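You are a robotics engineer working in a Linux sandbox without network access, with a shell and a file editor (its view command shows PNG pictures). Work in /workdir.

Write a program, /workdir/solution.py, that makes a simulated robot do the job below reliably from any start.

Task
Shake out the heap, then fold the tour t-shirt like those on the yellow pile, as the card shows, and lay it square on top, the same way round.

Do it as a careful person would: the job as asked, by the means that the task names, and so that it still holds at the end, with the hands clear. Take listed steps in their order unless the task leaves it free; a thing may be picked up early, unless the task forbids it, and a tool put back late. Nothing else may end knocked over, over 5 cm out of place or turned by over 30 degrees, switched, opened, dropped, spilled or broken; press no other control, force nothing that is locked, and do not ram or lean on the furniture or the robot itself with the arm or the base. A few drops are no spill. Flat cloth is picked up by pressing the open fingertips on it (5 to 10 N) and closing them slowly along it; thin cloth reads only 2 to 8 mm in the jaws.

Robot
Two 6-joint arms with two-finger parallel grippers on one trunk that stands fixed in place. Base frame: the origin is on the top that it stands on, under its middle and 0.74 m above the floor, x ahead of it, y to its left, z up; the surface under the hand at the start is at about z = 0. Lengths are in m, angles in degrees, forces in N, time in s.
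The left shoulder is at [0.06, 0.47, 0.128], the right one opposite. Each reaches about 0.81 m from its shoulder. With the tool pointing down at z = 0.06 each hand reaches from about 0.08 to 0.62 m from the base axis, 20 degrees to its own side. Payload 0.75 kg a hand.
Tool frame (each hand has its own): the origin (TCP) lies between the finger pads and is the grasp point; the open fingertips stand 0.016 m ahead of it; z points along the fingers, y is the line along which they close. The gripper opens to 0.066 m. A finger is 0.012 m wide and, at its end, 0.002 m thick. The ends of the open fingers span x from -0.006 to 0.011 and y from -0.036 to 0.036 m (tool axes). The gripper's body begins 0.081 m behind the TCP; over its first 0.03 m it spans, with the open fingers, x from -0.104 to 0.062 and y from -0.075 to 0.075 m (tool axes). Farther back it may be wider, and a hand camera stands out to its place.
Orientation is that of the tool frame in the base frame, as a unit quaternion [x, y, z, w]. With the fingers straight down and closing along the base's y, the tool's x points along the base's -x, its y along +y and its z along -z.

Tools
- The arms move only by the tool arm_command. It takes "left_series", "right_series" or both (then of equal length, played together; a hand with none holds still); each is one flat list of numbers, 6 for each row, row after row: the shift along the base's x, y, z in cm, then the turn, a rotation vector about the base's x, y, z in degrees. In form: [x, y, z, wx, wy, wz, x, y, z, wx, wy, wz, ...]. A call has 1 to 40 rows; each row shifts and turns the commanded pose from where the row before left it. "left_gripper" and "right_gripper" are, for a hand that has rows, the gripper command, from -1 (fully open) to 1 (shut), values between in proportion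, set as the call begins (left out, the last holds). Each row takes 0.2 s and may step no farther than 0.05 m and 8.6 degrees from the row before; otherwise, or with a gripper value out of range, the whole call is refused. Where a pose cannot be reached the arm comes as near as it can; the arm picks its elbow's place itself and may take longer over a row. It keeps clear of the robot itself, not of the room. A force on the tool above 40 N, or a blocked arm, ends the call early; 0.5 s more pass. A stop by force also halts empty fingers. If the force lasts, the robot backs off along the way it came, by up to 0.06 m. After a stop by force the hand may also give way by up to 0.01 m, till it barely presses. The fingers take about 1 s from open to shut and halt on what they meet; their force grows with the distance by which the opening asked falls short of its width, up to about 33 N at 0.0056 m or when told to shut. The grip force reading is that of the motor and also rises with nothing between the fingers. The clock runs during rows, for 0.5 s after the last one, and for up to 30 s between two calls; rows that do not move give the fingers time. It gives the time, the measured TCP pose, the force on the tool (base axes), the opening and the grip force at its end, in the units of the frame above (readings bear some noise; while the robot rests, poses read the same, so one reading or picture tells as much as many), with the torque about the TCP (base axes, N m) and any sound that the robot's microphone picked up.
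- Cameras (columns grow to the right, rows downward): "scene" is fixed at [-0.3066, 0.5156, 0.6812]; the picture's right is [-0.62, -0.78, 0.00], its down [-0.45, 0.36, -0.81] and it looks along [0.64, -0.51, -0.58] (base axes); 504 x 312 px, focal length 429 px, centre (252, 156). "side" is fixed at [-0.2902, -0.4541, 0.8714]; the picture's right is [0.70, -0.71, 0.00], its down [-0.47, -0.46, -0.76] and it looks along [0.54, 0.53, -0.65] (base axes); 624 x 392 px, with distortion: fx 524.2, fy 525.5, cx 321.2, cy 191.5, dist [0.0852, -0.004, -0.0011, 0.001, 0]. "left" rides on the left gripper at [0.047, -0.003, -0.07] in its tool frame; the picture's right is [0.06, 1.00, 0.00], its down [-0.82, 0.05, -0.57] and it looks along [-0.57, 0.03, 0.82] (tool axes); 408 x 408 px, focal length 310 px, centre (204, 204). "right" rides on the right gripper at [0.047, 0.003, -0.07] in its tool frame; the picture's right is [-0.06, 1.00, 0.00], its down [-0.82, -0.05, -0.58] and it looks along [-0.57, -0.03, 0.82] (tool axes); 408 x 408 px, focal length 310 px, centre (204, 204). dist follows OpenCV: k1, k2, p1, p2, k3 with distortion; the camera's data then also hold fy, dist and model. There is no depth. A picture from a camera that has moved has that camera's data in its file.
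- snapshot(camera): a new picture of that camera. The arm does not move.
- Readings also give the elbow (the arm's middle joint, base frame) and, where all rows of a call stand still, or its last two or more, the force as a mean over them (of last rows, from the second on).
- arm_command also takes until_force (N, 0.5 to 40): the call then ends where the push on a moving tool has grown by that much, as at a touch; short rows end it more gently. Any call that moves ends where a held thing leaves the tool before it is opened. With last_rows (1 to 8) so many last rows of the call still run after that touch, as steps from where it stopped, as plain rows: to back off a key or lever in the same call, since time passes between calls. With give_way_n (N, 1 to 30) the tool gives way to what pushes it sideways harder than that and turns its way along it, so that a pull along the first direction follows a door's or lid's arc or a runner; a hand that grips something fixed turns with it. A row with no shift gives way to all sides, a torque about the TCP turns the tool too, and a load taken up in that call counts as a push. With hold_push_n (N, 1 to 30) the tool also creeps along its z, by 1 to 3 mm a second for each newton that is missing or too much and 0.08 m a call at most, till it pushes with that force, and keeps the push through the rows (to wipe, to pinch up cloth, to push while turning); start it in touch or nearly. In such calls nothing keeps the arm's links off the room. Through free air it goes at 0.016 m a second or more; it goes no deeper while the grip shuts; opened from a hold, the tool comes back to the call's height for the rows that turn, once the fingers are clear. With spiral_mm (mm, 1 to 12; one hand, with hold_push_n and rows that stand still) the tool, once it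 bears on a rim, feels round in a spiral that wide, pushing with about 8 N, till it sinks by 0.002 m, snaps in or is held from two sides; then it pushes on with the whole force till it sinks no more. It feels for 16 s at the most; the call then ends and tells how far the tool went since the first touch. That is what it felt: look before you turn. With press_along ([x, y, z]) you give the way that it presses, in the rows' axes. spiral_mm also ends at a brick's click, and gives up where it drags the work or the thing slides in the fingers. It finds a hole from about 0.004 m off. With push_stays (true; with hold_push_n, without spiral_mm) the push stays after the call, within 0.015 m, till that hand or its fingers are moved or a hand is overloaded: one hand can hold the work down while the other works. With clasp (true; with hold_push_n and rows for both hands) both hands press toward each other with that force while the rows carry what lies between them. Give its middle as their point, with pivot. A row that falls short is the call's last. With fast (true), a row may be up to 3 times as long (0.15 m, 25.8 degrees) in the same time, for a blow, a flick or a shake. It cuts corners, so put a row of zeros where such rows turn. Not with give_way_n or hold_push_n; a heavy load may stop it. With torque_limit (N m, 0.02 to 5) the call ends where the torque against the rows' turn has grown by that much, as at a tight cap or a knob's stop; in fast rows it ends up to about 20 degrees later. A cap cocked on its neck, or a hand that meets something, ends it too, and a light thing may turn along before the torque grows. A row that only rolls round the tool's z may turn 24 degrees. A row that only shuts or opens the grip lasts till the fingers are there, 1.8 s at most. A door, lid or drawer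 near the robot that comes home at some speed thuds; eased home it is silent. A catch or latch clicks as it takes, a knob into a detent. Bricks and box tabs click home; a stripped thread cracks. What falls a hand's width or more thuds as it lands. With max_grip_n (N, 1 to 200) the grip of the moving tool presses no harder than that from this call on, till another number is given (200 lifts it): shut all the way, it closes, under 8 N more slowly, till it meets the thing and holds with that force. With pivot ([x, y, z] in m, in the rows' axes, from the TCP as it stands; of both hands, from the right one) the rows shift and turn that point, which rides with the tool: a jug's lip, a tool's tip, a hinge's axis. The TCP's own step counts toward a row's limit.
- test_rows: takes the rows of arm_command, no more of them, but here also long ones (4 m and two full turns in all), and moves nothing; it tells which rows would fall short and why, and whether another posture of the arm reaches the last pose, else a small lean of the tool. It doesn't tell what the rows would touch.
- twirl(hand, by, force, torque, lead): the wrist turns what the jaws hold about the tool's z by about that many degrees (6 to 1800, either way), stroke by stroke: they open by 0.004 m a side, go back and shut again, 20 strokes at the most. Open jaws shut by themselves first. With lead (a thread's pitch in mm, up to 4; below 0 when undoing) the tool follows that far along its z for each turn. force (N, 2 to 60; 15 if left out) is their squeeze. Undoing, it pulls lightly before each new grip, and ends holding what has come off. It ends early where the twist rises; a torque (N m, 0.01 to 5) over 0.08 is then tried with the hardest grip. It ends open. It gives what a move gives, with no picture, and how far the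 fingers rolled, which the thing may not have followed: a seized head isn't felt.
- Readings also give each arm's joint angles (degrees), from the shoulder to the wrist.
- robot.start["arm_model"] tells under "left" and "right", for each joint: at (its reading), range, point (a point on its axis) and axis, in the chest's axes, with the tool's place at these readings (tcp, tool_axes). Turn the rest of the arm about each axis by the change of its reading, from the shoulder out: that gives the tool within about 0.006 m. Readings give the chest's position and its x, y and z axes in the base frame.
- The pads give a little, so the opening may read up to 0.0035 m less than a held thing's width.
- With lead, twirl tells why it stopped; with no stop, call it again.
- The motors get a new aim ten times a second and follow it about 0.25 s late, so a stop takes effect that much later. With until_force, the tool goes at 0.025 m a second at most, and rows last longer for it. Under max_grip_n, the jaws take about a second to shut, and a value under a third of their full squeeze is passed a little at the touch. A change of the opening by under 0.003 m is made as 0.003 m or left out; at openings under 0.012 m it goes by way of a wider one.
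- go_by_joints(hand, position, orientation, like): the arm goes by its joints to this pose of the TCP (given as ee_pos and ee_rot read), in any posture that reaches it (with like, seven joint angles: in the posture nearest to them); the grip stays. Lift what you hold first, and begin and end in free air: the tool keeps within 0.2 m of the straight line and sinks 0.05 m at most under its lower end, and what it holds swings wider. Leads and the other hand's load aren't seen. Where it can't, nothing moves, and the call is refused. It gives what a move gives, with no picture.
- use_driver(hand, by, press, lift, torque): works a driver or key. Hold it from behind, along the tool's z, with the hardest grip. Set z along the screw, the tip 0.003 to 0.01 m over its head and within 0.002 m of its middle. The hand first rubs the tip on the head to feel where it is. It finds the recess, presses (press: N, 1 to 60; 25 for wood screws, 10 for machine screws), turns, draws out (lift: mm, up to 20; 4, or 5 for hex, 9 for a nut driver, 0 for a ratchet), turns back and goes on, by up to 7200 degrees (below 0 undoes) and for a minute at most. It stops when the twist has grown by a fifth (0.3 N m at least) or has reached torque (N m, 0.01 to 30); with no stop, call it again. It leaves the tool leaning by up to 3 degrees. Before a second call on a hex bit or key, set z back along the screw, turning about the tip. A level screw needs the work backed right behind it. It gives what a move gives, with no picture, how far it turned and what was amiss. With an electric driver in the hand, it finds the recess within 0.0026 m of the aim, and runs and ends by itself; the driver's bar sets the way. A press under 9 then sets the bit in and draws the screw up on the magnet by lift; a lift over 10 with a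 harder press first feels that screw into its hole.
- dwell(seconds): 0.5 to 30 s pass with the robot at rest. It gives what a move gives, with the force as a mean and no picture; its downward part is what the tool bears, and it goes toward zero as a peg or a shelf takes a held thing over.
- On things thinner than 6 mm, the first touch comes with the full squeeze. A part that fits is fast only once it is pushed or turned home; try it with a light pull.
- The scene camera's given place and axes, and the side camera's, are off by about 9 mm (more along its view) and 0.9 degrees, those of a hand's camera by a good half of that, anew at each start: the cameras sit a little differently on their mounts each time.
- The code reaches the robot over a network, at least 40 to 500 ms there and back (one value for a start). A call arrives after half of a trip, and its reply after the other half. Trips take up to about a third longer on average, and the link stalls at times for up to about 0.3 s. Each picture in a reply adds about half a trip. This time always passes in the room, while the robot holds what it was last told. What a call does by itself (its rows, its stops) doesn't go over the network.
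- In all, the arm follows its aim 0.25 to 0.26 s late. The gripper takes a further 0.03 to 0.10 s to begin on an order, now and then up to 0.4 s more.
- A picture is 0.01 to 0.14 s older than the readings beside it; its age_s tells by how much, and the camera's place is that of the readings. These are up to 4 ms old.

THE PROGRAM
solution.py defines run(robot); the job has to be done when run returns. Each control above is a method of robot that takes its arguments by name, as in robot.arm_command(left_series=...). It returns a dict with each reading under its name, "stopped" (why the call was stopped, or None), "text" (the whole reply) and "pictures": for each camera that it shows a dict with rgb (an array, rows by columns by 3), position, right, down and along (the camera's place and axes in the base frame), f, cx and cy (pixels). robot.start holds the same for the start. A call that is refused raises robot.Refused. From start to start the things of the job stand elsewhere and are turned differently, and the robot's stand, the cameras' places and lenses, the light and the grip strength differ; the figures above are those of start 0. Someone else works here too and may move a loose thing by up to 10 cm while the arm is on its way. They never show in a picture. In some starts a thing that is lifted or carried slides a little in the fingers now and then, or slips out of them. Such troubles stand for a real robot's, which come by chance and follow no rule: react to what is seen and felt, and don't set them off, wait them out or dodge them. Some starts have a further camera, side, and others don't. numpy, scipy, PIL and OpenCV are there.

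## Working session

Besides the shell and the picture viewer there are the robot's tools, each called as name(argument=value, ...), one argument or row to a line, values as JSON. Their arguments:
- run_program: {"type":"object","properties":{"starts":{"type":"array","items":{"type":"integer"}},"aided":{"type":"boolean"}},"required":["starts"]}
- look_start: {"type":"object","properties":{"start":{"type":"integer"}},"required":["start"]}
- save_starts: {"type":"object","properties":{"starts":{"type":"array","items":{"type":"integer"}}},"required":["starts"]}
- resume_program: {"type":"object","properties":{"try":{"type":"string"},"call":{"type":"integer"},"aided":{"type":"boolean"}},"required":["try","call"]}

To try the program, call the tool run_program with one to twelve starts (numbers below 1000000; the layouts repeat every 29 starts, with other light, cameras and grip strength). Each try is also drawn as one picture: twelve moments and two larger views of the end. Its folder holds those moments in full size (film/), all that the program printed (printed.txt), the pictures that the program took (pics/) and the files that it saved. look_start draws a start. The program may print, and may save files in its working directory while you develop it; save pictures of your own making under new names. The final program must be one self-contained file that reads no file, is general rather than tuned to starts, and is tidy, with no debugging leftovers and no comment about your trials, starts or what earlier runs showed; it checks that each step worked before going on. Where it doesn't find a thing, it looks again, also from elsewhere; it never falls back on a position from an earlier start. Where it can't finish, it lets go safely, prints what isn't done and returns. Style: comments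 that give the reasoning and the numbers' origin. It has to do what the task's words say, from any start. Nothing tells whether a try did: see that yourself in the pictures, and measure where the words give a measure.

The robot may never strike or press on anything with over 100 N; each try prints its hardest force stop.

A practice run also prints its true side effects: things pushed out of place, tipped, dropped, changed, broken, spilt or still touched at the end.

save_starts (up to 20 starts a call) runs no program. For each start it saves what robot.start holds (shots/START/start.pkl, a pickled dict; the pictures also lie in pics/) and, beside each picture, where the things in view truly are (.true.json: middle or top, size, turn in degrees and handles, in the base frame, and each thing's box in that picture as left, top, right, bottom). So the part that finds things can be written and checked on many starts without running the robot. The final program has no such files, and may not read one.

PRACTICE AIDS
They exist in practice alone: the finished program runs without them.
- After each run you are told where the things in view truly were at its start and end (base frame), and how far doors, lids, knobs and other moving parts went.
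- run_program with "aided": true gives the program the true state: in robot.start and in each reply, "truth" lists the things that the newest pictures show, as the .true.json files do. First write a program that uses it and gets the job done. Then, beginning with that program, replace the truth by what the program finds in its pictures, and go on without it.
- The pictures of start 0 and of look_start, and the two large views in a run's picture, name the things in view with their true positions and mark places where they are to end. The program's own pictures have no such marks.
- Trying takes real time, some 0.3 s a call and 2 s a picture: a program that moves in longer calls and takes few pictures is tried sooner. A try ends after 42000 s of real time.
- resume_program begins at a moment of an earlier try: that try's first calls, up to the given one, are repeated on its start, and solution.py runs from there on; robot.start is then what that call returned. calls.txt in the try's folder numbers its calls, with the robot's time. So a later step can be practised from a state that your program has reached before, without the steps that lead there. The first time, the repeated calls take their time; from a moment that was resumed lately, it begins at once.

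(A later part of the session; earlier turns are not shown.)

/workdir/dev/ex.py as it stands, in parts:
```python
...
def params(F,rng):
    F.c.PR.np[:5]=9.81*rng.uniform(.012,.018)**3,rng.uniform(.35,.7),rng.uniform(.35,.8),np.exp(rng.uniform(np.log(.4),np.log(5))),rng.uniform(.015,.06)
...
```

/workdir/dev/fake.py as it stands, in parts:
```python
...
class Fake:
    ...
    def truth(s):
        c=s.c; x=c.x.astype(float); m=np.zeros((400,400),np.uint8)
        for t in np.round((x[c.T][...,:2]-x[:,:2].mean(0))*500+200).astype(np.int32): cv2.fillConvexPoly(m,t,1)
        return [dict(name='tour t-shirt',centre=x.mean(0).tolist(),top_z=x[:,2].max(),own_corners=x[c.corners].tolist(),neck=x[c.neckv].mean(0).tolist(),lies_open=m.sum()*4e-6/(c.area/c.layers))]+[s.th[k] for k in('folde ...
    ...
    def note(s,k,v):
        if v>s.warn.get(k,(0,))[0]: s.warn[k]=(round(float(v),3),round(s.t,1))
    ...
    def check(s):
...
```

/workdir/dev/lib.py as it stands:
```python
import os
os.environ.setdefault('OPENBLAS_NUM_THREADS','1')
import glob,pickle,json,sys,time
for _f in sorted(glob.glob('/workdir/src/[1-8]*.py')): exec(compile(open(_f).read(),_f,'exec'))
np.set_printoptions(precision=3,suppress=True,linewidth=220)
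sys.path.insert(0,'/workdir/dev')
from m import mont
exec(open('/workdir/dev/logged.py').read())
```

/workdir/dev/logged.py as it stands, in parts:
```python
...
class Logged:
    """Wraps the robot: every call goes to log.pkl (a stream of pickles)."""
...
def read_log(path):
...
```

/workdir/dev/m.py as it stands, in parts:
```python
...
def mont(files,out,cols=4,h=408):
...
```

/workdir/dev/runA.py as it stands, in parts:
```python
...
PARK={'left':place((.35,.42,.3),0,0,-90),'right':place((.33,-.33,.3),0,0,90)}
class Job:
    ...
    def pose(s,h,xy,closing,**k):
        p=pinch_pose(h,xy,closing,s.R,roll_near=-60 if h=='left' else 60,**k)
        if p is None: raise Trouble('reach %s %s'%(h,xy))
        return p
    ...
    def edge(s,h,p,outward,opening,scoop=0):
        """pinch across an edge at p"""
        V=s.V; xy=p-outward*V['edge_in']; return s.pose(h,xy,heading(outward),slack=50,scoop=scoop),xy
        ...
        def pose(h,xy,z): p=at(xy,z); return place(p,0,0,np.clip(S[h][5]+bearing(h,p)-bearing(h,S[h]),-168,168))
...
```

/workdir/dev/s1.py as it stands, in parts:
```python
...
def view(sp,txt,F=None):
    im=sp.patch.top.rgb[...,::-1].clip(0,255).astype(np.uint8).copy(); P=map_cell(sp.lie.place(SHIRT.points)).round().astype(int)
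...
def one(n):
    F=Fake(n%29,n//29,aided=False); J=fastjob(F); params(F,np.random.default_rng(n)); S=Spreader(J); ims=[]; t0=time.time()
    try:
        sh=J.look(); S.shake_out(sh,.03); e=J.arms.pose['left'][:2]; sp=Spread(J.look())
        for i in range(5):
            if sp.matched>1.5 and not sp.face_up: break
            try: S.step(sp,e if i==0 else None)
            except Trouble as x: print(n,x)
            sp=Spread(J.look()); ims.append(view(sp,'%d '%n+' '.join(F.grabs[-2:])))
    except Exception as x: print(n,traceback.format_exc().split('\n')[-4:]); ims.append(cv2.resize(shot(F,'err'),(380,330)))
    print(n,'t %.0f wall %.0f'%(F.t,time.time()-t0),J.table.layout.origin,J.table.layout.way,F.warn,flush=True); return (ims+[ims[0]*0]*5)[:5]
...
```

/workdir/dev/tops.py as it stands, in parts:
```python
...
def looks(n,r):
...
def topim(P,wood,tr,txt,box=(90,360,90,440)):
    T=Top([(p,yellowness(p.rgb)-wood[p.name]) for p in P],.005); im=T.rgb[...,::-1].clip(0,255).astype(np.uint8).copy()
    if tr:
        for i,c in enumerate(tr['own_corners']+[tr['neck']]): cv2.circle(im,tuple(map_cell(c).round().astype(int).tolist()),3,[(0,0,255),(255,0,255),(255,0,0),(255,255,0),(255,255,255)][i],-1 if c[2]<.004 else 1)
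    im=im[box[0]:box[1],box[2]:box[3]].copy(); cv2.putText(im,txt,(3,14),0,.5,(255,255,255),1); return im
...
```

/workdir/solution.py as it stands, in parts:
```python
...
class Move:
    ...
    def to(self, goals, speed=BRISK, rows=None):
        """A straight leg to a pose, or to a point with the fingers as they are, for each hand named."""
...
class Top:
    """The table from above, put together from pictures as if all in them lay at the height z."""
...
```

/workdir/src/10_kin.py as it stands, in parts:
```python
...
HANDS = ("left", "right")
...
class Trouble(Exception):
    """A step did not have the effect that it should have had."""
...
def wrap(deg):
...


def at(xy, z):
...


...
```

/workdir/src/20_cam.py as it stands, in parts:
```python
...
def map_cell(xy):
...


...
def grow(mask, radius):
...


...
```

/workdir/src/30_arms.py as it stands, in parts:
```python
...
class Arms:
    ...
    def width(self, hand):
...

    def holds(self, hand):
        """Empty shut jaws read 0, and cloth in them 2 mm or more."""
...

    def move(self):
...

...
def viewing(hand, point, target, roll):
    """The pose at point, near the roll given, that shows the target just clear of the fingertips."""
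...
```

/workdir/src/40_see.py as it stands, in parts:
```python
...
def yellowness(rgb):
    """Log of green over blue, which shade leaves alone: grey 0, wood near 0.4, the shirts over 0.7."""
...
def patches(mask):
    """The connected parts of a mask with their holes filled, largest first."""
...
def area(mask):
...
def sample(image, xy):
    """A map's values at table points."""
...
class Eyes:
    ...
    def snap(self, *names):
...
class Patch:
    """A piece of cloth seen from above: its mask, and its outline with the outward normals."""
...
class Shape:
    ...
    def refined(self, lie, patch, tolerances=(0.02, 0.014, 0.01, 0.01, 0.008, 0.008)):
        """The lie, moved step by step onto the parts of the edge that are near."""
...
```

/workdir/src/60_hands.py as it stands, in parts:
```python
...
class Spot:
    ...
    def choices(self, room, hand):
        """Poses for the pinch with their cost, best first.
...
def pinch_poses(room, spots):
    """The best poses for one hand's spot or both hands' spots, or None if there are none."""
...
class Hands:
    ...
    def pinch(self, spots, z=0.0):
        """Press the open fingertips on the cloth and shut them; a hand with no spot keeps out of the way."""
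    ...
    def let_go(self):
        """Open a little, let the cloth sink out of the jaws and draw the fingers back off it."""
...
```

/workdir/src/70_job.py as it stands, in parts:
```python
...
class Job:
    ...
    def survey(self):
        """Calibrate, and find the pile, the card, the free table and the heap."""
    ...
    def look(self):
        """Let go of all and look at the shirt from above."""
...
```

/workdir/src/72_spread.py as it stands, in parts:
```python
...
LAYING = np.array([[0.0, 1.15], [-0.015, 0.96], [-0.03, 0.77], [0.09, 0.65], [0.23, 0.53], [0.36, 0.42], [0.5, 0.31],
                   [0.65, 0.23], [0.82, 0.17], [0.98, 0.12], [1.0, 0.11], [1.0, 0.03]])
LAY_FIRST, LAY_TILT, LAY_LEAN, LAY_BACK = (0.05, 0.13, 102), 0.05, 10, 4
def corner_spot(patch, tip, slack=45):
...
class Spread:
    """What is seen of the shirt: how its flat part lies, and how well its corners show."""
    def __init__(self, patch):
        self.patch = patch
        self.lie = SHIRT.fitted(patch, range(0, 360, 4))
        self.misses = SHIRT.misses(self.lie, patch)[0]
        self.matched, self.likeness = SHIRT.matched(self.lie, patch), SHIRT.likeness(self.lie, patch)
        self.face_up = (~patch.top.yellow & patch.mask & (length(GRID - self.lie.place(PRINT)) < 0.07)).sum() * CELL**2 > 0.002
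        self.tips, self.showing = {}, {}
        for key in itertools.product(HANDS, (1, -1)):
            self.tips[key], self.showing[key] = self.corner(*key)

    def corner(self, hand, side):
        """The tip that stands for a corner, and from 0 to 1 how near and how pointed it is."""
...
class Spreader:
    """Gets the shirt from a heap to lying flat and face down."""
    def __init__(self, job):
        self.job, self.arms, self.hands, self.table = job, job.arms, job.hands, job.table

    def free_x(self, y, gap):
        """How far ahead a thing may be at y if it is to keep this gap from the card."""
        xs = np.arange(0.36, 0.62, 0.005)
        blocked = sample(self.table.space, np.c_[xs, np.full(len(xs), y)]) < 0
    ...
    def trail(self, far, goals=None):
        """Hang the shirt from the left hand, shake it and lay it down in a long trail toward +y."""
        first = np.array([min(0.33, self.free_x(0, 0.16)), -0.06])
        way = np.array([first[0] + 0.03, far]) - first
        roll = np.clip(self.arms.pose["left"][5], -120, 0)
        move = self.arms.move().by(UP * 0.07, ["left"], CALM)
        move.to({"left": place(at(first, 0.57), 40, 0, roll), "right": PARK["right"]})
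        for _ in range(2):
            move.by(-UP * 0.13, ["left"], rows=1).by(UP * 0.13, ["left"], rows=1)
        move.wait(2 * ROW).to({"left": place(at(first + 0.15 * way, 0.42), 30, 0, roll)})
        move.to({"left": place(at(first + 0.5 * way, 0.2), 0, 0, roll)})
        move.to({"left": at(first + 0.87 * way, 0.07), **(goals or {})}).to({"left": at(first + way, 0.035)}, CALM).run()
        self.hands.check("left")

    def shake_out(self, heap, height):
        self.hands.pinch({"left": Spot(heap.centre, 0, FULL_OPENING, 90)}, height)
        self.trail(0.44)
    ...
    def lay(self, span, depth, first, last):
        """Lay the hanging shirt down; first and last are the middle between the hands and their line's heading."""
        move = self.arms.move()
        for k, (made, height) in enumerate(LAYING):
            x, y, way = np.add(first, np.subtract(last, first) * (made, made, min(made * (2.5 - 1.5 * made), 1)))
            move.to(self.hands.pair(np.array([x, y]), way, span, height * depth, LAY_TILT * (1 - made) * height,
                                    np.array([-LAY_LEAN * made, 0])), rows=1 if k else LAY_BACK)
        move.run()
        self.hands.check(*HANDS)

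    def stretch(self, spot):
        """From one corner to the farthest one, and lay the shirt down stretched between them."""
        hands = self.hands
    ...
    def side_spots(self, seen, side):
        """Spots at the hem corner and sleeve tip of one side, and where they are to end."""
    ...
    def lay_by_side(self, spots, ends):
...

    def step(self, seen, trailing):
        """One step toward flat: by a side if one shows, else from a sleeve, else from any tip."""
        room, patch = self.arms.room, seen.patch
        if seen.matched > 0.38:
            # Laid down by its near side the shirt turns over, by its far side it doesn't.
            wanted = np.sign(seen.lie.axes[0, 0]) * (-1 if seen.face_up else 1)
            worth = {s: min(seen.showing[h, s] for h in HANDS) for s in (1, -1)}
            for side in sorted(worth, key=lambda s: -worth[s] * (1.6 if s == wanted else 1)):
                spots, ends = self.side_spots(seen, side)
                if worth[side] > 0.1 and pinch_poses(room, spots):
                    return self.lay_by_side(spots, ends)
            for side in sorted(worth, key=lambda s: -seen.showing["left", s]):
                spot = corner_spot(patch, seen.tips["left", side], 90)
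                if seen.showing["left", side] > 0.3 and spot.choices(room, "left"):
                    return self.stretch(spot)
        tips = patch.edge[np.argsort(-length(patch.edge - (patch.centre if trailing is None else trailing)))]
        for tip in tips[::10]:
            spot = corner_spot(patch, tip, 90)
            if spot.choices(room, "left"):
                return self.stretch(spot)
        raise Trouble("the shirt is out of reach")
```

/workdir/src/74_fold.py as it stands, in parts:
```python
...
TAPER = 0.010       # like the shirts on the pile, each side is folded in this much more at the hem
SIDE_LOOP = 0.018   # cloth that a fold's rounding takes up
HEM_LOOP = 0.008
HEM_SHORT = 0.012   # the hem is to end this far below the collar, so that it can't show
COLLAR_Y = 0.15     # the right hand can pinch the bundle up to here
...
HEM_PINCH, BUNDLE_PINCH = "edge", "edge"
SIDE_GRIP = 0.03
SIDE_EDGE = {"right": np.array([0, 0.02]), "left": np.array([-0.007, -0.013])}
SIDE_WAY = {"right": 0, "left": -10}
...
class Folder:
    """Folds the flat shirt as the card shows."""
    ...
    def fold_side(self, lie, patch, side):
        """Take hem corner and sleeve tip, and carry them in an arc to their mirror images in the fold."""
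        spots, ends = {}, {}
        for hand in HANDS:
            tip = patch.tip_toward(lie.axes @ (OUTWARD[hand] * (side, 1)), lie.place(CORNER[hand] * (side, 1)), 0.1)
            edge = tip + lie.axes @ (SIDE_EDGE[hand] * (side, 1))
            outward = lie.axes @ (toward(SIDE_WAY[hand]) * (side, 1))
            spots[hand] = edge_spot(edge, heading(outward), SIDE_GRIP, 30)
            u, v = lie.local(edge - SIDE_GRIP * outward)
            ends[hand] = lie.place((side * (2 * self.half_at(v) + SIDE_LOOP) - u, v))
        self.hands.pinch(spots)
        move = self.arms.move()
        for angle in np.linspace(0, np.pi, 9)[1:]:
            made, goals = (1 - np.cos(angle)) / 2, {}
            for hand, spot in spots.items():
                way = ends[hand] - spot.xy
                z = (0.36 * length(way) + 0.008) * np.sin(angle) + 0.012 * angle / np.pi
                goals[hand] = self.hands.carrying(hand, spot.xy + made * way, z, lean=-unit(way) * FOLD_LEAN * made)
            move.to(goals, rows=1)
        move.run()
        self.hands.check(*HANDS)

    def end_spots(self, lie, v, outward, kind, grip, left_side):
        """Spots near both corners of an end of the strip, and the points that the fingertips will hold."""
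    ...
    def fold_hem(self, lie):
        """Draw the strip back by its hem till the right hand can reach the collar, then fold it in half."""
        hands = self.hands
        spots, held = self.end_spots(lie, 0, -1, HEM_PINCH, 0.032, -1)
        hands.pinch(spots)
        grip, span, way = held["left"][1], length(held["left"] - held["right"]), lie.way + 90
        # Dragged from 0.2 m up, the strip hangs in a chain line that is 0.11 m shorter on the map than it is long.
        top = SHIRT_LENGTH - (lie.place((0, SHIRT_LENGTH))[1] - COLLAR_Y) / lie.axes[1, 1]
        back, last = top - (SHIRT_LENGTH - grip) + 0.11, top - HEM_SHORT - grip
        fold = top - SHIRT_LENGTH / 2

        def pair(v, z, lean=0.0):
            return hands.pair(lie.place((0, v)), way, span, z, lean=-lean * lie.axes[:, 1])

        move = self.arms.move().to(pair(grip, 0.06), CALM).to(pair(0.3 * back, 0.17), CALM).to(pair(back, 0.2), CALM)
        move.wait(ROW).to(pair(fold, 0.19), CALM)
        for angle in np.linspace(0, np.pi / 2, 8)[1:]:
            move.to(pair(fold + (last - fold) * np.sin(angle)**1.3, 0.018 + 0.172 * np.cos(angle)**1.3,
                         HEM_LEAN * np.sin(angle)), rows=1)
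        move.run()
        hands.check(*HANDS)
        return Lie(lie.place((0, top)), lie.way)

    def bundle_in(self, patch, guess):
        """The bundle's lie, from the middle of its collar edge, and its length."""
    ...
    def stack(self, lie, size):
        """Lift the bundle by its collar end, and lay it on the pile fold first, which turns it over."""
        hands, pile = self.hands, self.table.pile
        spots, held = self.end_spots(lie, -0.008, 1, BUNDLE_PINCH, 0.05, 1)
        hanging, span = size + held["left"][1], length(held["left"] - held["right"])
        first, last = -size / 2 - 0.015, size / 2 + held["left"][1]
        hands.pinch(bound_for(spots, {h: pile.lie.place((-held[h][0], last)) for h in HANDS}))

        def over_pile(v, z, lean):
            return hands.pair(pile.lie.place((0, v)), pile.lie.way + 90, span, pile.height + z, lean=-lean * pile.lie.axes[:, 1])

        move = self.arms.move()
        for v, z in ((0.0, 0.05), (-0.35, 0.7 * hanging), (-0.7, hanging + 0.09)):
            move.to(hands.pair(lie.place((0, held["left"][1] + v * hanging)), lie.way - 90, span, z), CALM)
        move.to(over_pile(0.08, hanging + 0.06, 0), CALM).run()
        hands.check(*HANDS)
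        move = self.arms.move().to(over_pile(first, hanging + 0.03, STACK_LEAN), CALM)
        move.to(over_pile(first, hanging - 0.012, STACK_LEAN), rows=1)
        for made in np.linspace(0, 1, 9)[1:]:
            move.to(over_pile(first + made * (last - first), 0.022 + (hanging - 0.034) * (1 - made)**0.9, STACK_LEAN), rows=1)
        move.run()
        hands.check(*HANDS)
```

View /workdir/view/a.jpg

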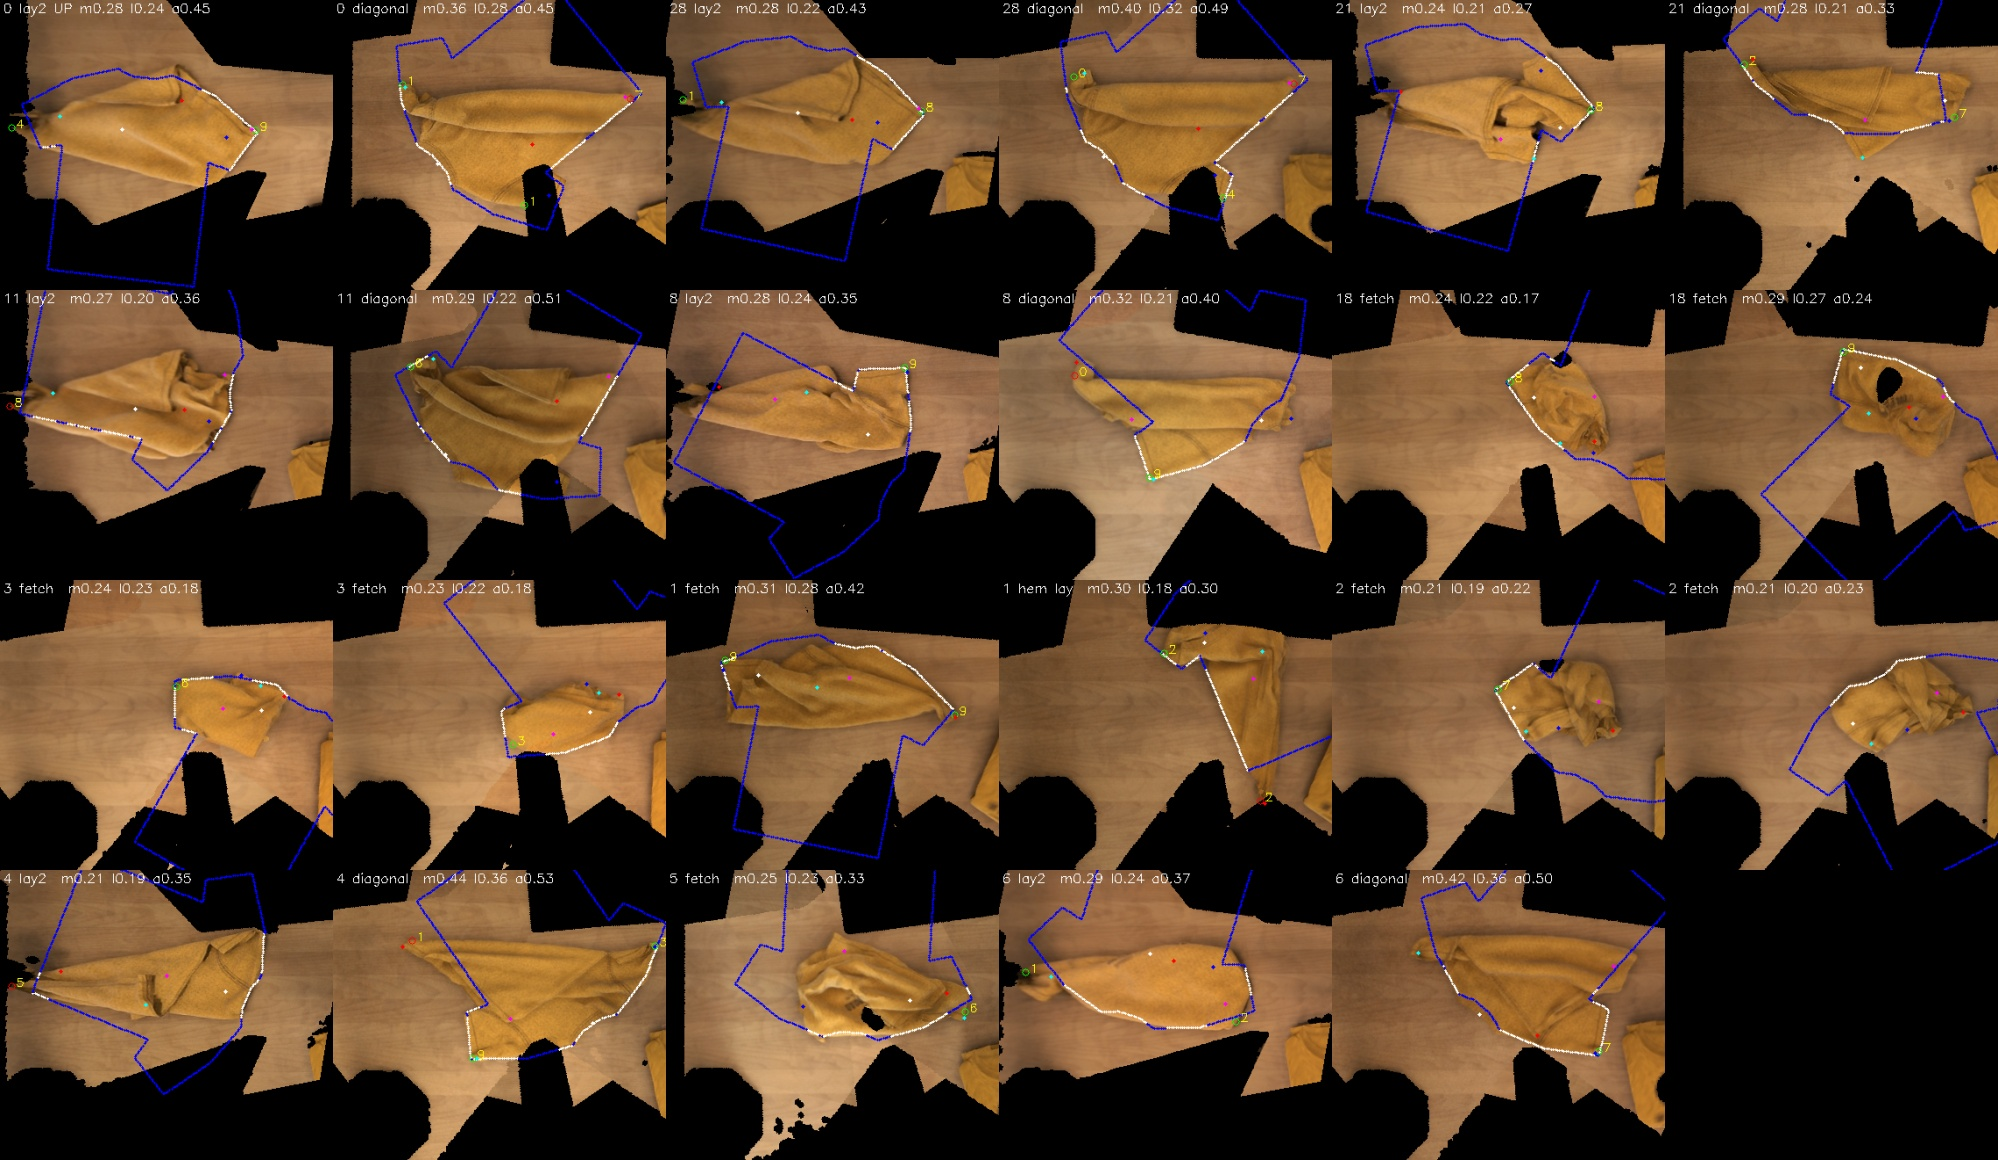

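```bash
cd /workdir; python3 - <<'E'
p='src/72_spread.py'; s=open(p).read()
i=s.index('    def step(self, seen, trailing):')
s=s[:i]+'''    def step(self, seen):
        """One step toward flat: by a side if one shows, else from a sleeve, else from any tip."""
        room, patch = self.arms.room, seen.patch
        stuck, self.best = seen.matched < self.best + 0.1, seen.matched
        if seen.recognised:
            # Laid down by its near side the shirt turns over, by its far side it doesn't.
            wanted = np.sign(seen.lie.axes[0, 0]) * (-1 if seen.face_up or stuck else 1)
            worth = {s: min(seen.showing[h, s] for h in HANDS) for s in (1, -1)}
            for side in sorted(worth, key=lambda s: -worth[s] * (1.6 if s == wanted else 1)):
                spots, ends = self.side_spots(seen, side)
                if worth[side] > 0.1 and pinch_poses(room, spots):
                    return self.lay_by_side(spots, ends)
            for side in sorted(worth, key=lambda s: -seen.showing["left", s]):
                spot = corner_spot(patch, seen.tips["left", side], 90)
                if seen.showing["left", side] > 0.3 and spot.choices(room, "left"):
                    return self.stretch(spot)
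        # What hung lowest when the shirt was last held is a corner.
        held = np.linspace(self.laid[0], self.laid[-1], 20) if self.laid else [patch.centre]
        tips = patch.edge[np.argsort(-cKDTree(held).query(patch.edge)[0])]
        for tip in tips[::10]:
            spot = corner_spot(patch, tip, 90)
            if spot.choices(room, "left"):
                return self.stretch(spot)
        raise Trouble("the shirt is out of reach")
'''
s=s.replace('''        self.job, self.arms, self.hands, self.table = job, job.arms, job.hands, job.table

    def free_x''','''        self.job, self.arms, self.hands, self.table = job, job.arms, job.hands, job.table
        self.laid = []      # where the hands were when they last laid the shirt down
        self.best = 0.0

    def free_x''')
s=s.replace('''        self.hands.check("left")

    def shake_out''','''        self.hands.check("left")
        self.laid = [self.arms.pose["left"][:2]]

    def shake_out''')
s=s.replace('''        move.run()
        self.hands.check(*HANDS)

    def stretch''','''        move.run()
        self.hands.check(*HANDS)
        self.laid = [self.arms.pose[h][:2] for h in HANDS]

    def stretch''')
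s=s.replace('''        self.face_up =''','''        self.recognised = self.likeness + 2.5 * area(patch.mask) > 0.47
        self.face_up =''')
open(p,'w').write(s)
p='dev/s1.py'; s=open(p).read()
s=s.replace("S.step(sp,e if i==0 else None)","S.step(sp)")
open(p,'w').write(s)
p='src/74_fold.py'; s=open(p).read()
s=s.replace('''SIDE_LOOP = 0.018   # cloth that a fold's rounding takes up
HEM_LOOP = 0.008
HEM_SHORT = 0.012 ''','''SIDE_LOOP = {"right": 0.018, "left": 0.034}   # cloth that a fold's rounding takes up
HEM_SHORT = 0.022 ''')
s=s.replace("+ SIDE_LOOP)","+ SIDE_LOOP[hand])")
s=s.replace('''        spots, held = self.end_spots(lie, -0.008, 1, BUNDLE_PINCH, 0.05, 1)''','''        spots, held = self.end_spots(lie, -0.004, 1, BUNDLE_PINCH, BUNDLE_GRIP, 1)''')
s=s.replace('''SIDE_GRIP = 0.03
''','''SIDE_GRIP, HEM_GRIP, BUNDLE_GRIP = 0.03, 0.032, 0.05
''')
s=s.replace("HEM_PINCH, 0.032, -1)","HEM_PINCH, HEM_GRIP, -1)")
open(p,'w').write(s)
E
cat > dev/goB.py <<'E'
def profile(x):
    x1,y1,th1,z1,k2,z2,T2,k3,z3,T3,T4,tilt,extra,zend,lean,back=x
    W=np.array([[0,z1],[k2,z2],[k3,z3],[1,np.clip(zend,.012,.1)]]); W[:,1]=np.clip(W[:,1],.012,.56)/.439; T=np.r_[0,np.cumsum(np.maximum([T2,T3,T4],.2))]
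    return dict(LAYING=np.array([[np.interp(t,T,c) for c in W.T] for t in np.arange(0,T[-1]+.19,.2)]+[[1,.028]]),LAY_FIRST=(x1,y1,th1),LAY_TILT=tilt,LAY_LEAN=lean,LAY_BACK=back)
PB=dict(LAY_TILT=0,LAY_LEAN=25); PC=profile([.04,.13,104,.53,0,.40,.6,.5,.2,1.2,1.2,.03,-.004,.04,0,5])
LANES={0:{},28:{**PB,'HEM_PINCH':'side','BUNDLE_PINCH':'side'},21:{**PC,'FOLD_LEAN':45,'HEM_LEAN':45},
 11:{'HEM_PINCH':'corner','BUNDLE_PINCH':'corner','FOLD_LEAN':15},8:{**PB,'SIDE_GRIP':.02,'HEM_GRIP':.022,'HEM_LEAN':45},18:{**PC,'BUNDLE_GRIP':.04},
 3:{'FOLD_LEAN':45,'HEM_LEAN':45,'BUNDLE_PINCH':'side'},1:{**PB},2:{**PC,'SIDE_GRIP':.02,'HEM_GRIP':.022},
 5:{'FOLD_LEAN':0,'HEM_LEAN':0},6:{**PB,'BUNDLE_GRIP':.058},23:{**PC,'HEM_PINCH':'side','BUNDLE_PINCH':'side'}}
def watch(J,R):
    """notes and extra pictures"""
    H,A,E=J.hands,J.arms,J.eyes; pinch,let_go,look=H.pinch,H.let_go,J.look
    def pinch2(spots,z=0.):
        R.note('spots',spots={h:vars(s) for h,s in spots.items()},z=z)
        try: pinch(spots,z)
        finally: R.note('pinch',w={h:A.width(h) for h in spots},pose=dict(A.pose))
        if J.stage!='spread': E.snap(*spots,*E.fixed[-1:])
    def let_go2():
        if any(A.holds(h) for h in HANDS):
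            R.note('release',w={h:A.width(h) for h in HANDS},pose=dict(A.pose)); E.snap(*E.fixed)
        let_go()
    def look2():
        p=look(); E.snap(*E.fixed); R.note('look',J.stage,truth=R.truth.get('tour t-shirt')); return p
    H.pinch,H.let_go,J.look=pinch2,let_go2,look2
def job(R,tmax=260):
    J=Job(R); J.stage='spread'; heap=J.survey(); p=J.table.pile; watch(J,R)
    R.note('cal',fit=J.fit,errors=J.arms.calibration.errors,wood=J.eyes.wood)
    R.note('pile',origin=p.lie.origin,way=p.lie.way,size=(p.width,p.length,p.height),layout=(J.table.layout.origin,J.table.layout.way),truth=dict(R.truth),space=J.table.space.astype(np.float16))
    S,D=Spreader(J),Folder(J)
    for z in(.05,.03,.012):
        try: S.shake_out(heap,z); break
        except Trouble as x: R.note('trouble',text=str(x)); heap=J.look()
    for k in range(12):
        sp=Spread(J.look()); R.note('spread',matched=sp.matched,likeness=sp.likeness,up=sp.face_up,lie=(sp.lie.origin,sp.lie.way),area=area(sp.patch.mask),showing=sp.showing)
        if not sp.face_up and sp.matched>(1.35 if R.t<110 else 1.1 if R.t<150 else .9) and min(sp.showing.values())>.1 and abs(wrap(sp.lie.way-90))<35: break
        if R.t>tmax: return
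        try: S.step(sp)
        except Trouble as x: R.note('trouble',text=str(x))
    lie,patch=sp.lie,sp.patch
    def again(fn):
        for k in range(2):
            try: return fn()
            except Trouble as x:
                R.note('trouble',text=str(x))
                if k: raise
                J.look()
    for side in(1,-1):
        J.stage='side%d'%side; again(lambda:D.fold_side(lie,patch,side)); patch=J.look(); lie=(SHIRT if side>0 else D.strip).refined(lie,patch); R.note('lie',lie=(lie.origin,lie.way))
    J.stage='hem'; g=again(lambda:D.fold_hem(lie)); patch=J.look(); lie,size=D.bundle_in(patch,g); R.note('lie',lie=(lie.origin,lie.way),size=size,guess=(g.origin,g.way))
    J.stage='stack'; again(lambda:D.stack(lie,size)); J.hands.let_go()
    for shift in((.08,.02),(-.06,0)):
        xy=p.lie.origin; J.arms.move().to({'left':PARK['left'],'right':viewing('right',at(xy+shift,.38),at(xy,.04),160)}).run(); J.eyes.snap('right')
    J.eyes.snap(*J.eyes.fixed); R.note('look','end',truth=R.truth.get('tour t-shirt'))
def run(robot):
    import traceback
    cv2.setNumThreads(1)
    R=Logged(robot); R.until=time.time()+150*60; V=LANES[int(os.getcwd().split('start')[-1].split('_')[0])]; globals().update(V); R.note('variant',V=V)
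    try: job(R)
    except Exception: R.note('error',text=traceback.format_exc())
E
cat > dev/rl.py <<'E'
from lib import *
def L(n,r='007'): return read_log(f'/workdir/runs/{r}_start{n}/log.pkl' if r[0]=='0' else f'/tmp/{r}{n}.pkl')
def lanes(r): return sorted(int(f.split('start')[-1].split('/')[0]) for f in glob.glob(f'/workdir/runs/{r}_start*/log.pkl'))
if __name__=='__main__':
  for n in eval(sys.argv[2]) if len(sys.argv)>2 else lanes(sys.argv[1]):
    G=L(n,sys.argv[1]); o=['== %d wall %.0f min sim %.0f:'%(n,(G[-1][2]-G[0][2])/60,G[-1][1])]
    for k,t,w,a,r in G:
        if k!='note':
            if r.get('stopped'): o.append('STOP(%s)'%r['stopped'][:40])
            if 'out of reach' in r.get('text',''): o.append('REACH')
            continue
        if a[0]=='cal': o.append('cal(%d,%.2f)'%(r['fit'][0],r['fit'][1]*1e3))
        if a[0]=='pinch': o.append('%.0f:P[%s]'%(t,' '.join('%s%.1f'%(h[0],r['w'][h]*1e3) for h in r['w'])))
        if a[0]=='look' and r['truth']: o.append('L[%s %.2f]'%(a[1][:5] if a[1]!='spread' else '',r['truth'].get('lies_open',-1)))
        if a[0]=='spread': o.append('m%.2f%s'%(r['matched'],'^' if r['up'] else ''))
        if a[0]=='trouble': o.append('T(%s)'%r['text'][:40])
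        if a[0]=='say': o.append(str(a[1]))
        if a[0]=='error': o.append('|'.join(r['text'].strip().split('\n')[-4:]))
    print(*o)
E
cat > dev/tryB.py <<'E'
# tryB.py gofile "[starts]" : the dev runner on the stand-in
from ex import *
import lib
def one(n):
    exec(open(sys.argv[1]).read(),vars(lib)); F=Fake(n%29,n//29); params(F,np.random.default_rng(n)); R=Logged(F,'/tmp/f%d.pkl'%n); vars(lib).update(lib.LANES.get(n,{}))
    try: lib.job(R)
    except Exception: R.note('error',text=traceback.format_exc())
    print(n,F.warn,flush=True)
with mp.Pool(2,maxtasksperchild=1) as p: p.map(one,eval(sys.argv[2]),1)
E
cd dev; time python3 tryB.py goB.py "[0,28,21,11,8,18]"; python3 rl.py f "[0,28,21,11,8,18]"
```

```text
0 {'overstretch': (0.043, 118.2), 'right post': (0.016, 253.7)}
28 {'overstretch': (0.04, 81.4), 'right card': (0.02, 121.4), 'right jump': (9.049, 121.8), 'right table': (0.008, 250.2)}
11 {'overstretch': (0.039, 82.2)}
21 {}
18 {'overstretch': (0.016, 70.2)}
8 {'overstretch': (0.042, 94.1), 'left card': (0.02, 114.6), 'right post': (0.002, 131.7), 'left jump': (8.657, 193.3)}
== 0 wall 2 min sim 267: cal(0,0.00) 19:P[l19.8] L[ 0.32] m0.40 35:P[l2.0] 46:P[r2.0] L[ 0.58] m0.44 63:P[l2.0 r2.0] L[ 0.79] m0.82^ 81:P[l2.0 r2.0] L[ 0.89] m0.87^ 98:P[l2.0 r2.0] L[ 0.85] m0.83 115:P[l2.0 r2.0] L[ 0.88] m0.77^ 132:P[l2.0 r2.0] L[ 0.79] m0.69 148:P[l2.0 r2.0] L[ 0.75] m0.51^ 166:P[l2.0 r2.0] L[ 0.82] m0.71^ 184:P[l2.0 r2.0] L[ 0.83] m0.73^ 202:P[l2.0 r2.0] L[ 0.80] m0.72^ 220:P[l2.0] 231:P[r2.0] L[ 0.64] m0.60 248:P[l2.0 r2.0] 259:P[l2.0 r2.0] L[side1 0.50]   File "/workdir/src/74_fold.py", line 35, in fold_side|    edge = tip + lie.axes @ (SIDE_EDGE[hand] * (side, 1))|           ~~~~^~~~~~~~~~~~~~~~~~~~~~~~~~~~~~~~~~~~~~~~~~|TypeError: unsupported operand type(s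) for +: 'NoneType' and 'float'
== 28 wall 2 min sim 253: cal(0,0.00) 18:P[l19.8] L[ 0.21] m0.24 34:P[l2.0] 45:P[r2.0] L[ 0.65] m0.67 62:P[l2.0 r2.0] L[ 0.87] m0.74^ 78:P[l2.0 r2.0] L[ 0.85] m0.84 96:P[l2.0 r2.0] L[ 0.82] m0.85 113:P[l2.0 r2.0] L[ 0.85] m0.89 130:P[l2.0 r2.0] L[ 0.79] m0.74^ 148:P[l2.0 r2.0] L[ 0.81] m0.81^ 165:P[l2.0 r2.0] L[ 0.77] m0.79^ 181:P[l2.0 r2.0] L[ 0.74] m0.48^ 197:P[l2.0] 208:P[r2.0] L[ 0.61] m0.59 225:P[l2.0 r2.0] L[ 0.86] m0.83^ 242:P[l2.0 r2.0] 249:P[l2.0 r2.0] T(the cloth is out of reach) L[side1 0.80] 253:P[l66.0 r66.0] T(the cloth is out of reach)   File "<string>", line 15, in pinch2|  File "/workdir/src/60_hands.py", line 61, in pinch|    raise Trouble("the cloth is out of reach")|lib.Trouble: the cloth is out of reach
== 21 wall 1 min sim 226: cal(0,0.00) 19:P[l19.8] L[ 0.24] m0.29 35:P[l2.0] 46:P[r2.0] L[ 0.63] m0.72 63:P[l2.0] 74:P[r2.0] L[ 0.47] m0.42 92:P[l2.0] 102:P[r2.0] L[ 0.64] m0.68^ 120:P[l2.0] 131:P[r2.0] L[ 0.45] m0.58 150:P[l2.0 r2.0] L[ 0.95] m1.20 168:P[l2.0 r2.0] L[side1 0.73] 182:P[l2.0 r2.0] L[side- 0.48] 196:P[l2.0 r2.0] L[hem 0.26] 212:P[l9.8 r9.8] L[end 0.31]
== 11 wall 1 min sim 240: cal(0,0.00) 19:P[l19.8] L[ 0.33] m0.31 35:P[l2.0] 46:P[r2.0] L[ 0.67] m0.86^ 63:P[l2.0 r2.0] L[ 0.79] m0.79 79:P[l2.0 r2.0] L[ 0.87] m0.86 95:P[l2.0 r2.0] L[ 0.93] m0.97^ 112:P[l2.0 r2.0] L[ 0.84] m0.86 129:P[l2.0 r2.0] L[ 0.81] m0.72^ 145:P[l2.0 r2.0] L[ 0.81] m0.69^ 161:P[l2.0 r2.0] L[ 0.78] m0.67^ 177:P[l2.0 r2.0] L[ 0.79] m0.69^ 194:P[l2.0 r2.0] L[ 0.79] m0.67^ 211:P[l2.0 r2.0] L[ 0.74] m0.45 228:P[l2.0 r2.0] 235:P[l2.0 r2.0] T(the cloth is out of reach) L[side1 0.81] 240:P[l66.0 r66.0] T(the cloth is out of reach)   File "<string>", line 15, in pinch2|  File "/workdir/src/60_hands.py", line 61, in pinch|    raise Trouble("the cloth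 is out of reach")|lib.Trouble: the cloth is out of reach
== 8 wall 1 min sim 216: cal(0,0.00) 19:P[l19.8] L[ 0.43] m0.29 35:P[l2.0] 45:P[r2.0] L[ 0.63] m0.89 62:P[l2.0] 73:P[r2.0] L[ 0.51] m0.50 90:P[l2.0 r2.0] L[ 0.89] m0.99 107:P[l2.0 r2.0] L[ 0.91] m0.74^ 126:P[l2.0 r2.0] L[ 0.95] m1.10^ 144:P[l2.0 r2.0] L[ 0.99] m1.48 161:P[l2.0 r2.0] L[side1 0.74] 174:P[l2.0 r2.0] L[side- 0.49] 187:P[l2.0 r2.0] L[hem 0.26] 203:P[l9.8 r9.8] L[end 0.30]
== 18 wall 1 min sim 139: cal(0,0.00) 19:P[l19.8] L[ 0.23] m0.26 35:P[l2.0] 46:P[r2.0] L[ 0.69] m0.99^ 65:P[l2.0 r2.0] L[ 0.99] m1.44 83:P[l2.0 r2.0] L[side1 0.77] 96:P[l2.0 r2.0] L[side- 0.51] 109:P[l2.0 r2.0] L[hem 0.26] 125:P[l2.0 r2.0] L[end 0.23]
real	4m13.821s
user	7m9.646s
sys	0m1.904s
```

```bash
cd /workdir/dev; cat > r2.py <<'E'
# r2.py round "[starts]" slice : looks with the fit
from tops import *
from s1 import view
rows=[]
for n in eval(sys.argv[2]):
    rows.append([])
    for a,t,P,tr,w in [l for l in looks(n,sys.argv[1]) if l[0][0]=='look' and l[0][1]=='spread'][eval(sys.argv[3])]:
        T=Top([(p,yellowness(p.rgb)-w[p.name]) for p in [p for p in P if p.name in HANDS][:2]],.003)
        m=[m for m in patches(T.yellow) if sample(grow(m,20),np.array(tr['centre']))]
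        if not m: continue
        sp=Spread(Patch(m[0],T)); im=view(sp,'%d t%.0f %.2f%s'%(n,t,tr['lies_open'],'^' if sp.face_up else ''))
        for i,c in enumerate(tr['own_corners']+[tr['neck']]): cv2.circle(im,tuple((map_cell(c)-[60,70]).round().astype(int).tolist()),2,[(0,0,255),(255,0,255),(255,0,0),(255,255,0),(255,255,255)][i],-1)
        rows[-1].append(im)
k=max(map(len,rows)); cols=int(sys.argv[4]) if len(sys.argv)>4 else k
mont([i for r in rows for i in (r if len(sys.argv)>4 else (r+[r[0]*0]*k)[:k])],'/workdir/view/a.jpg',cols,min(330,int(2000/cols*330/380)))
E
python3 r2.py f "[0,28,11,8]" "slice(1,7)"
```

```text
(no output)
```

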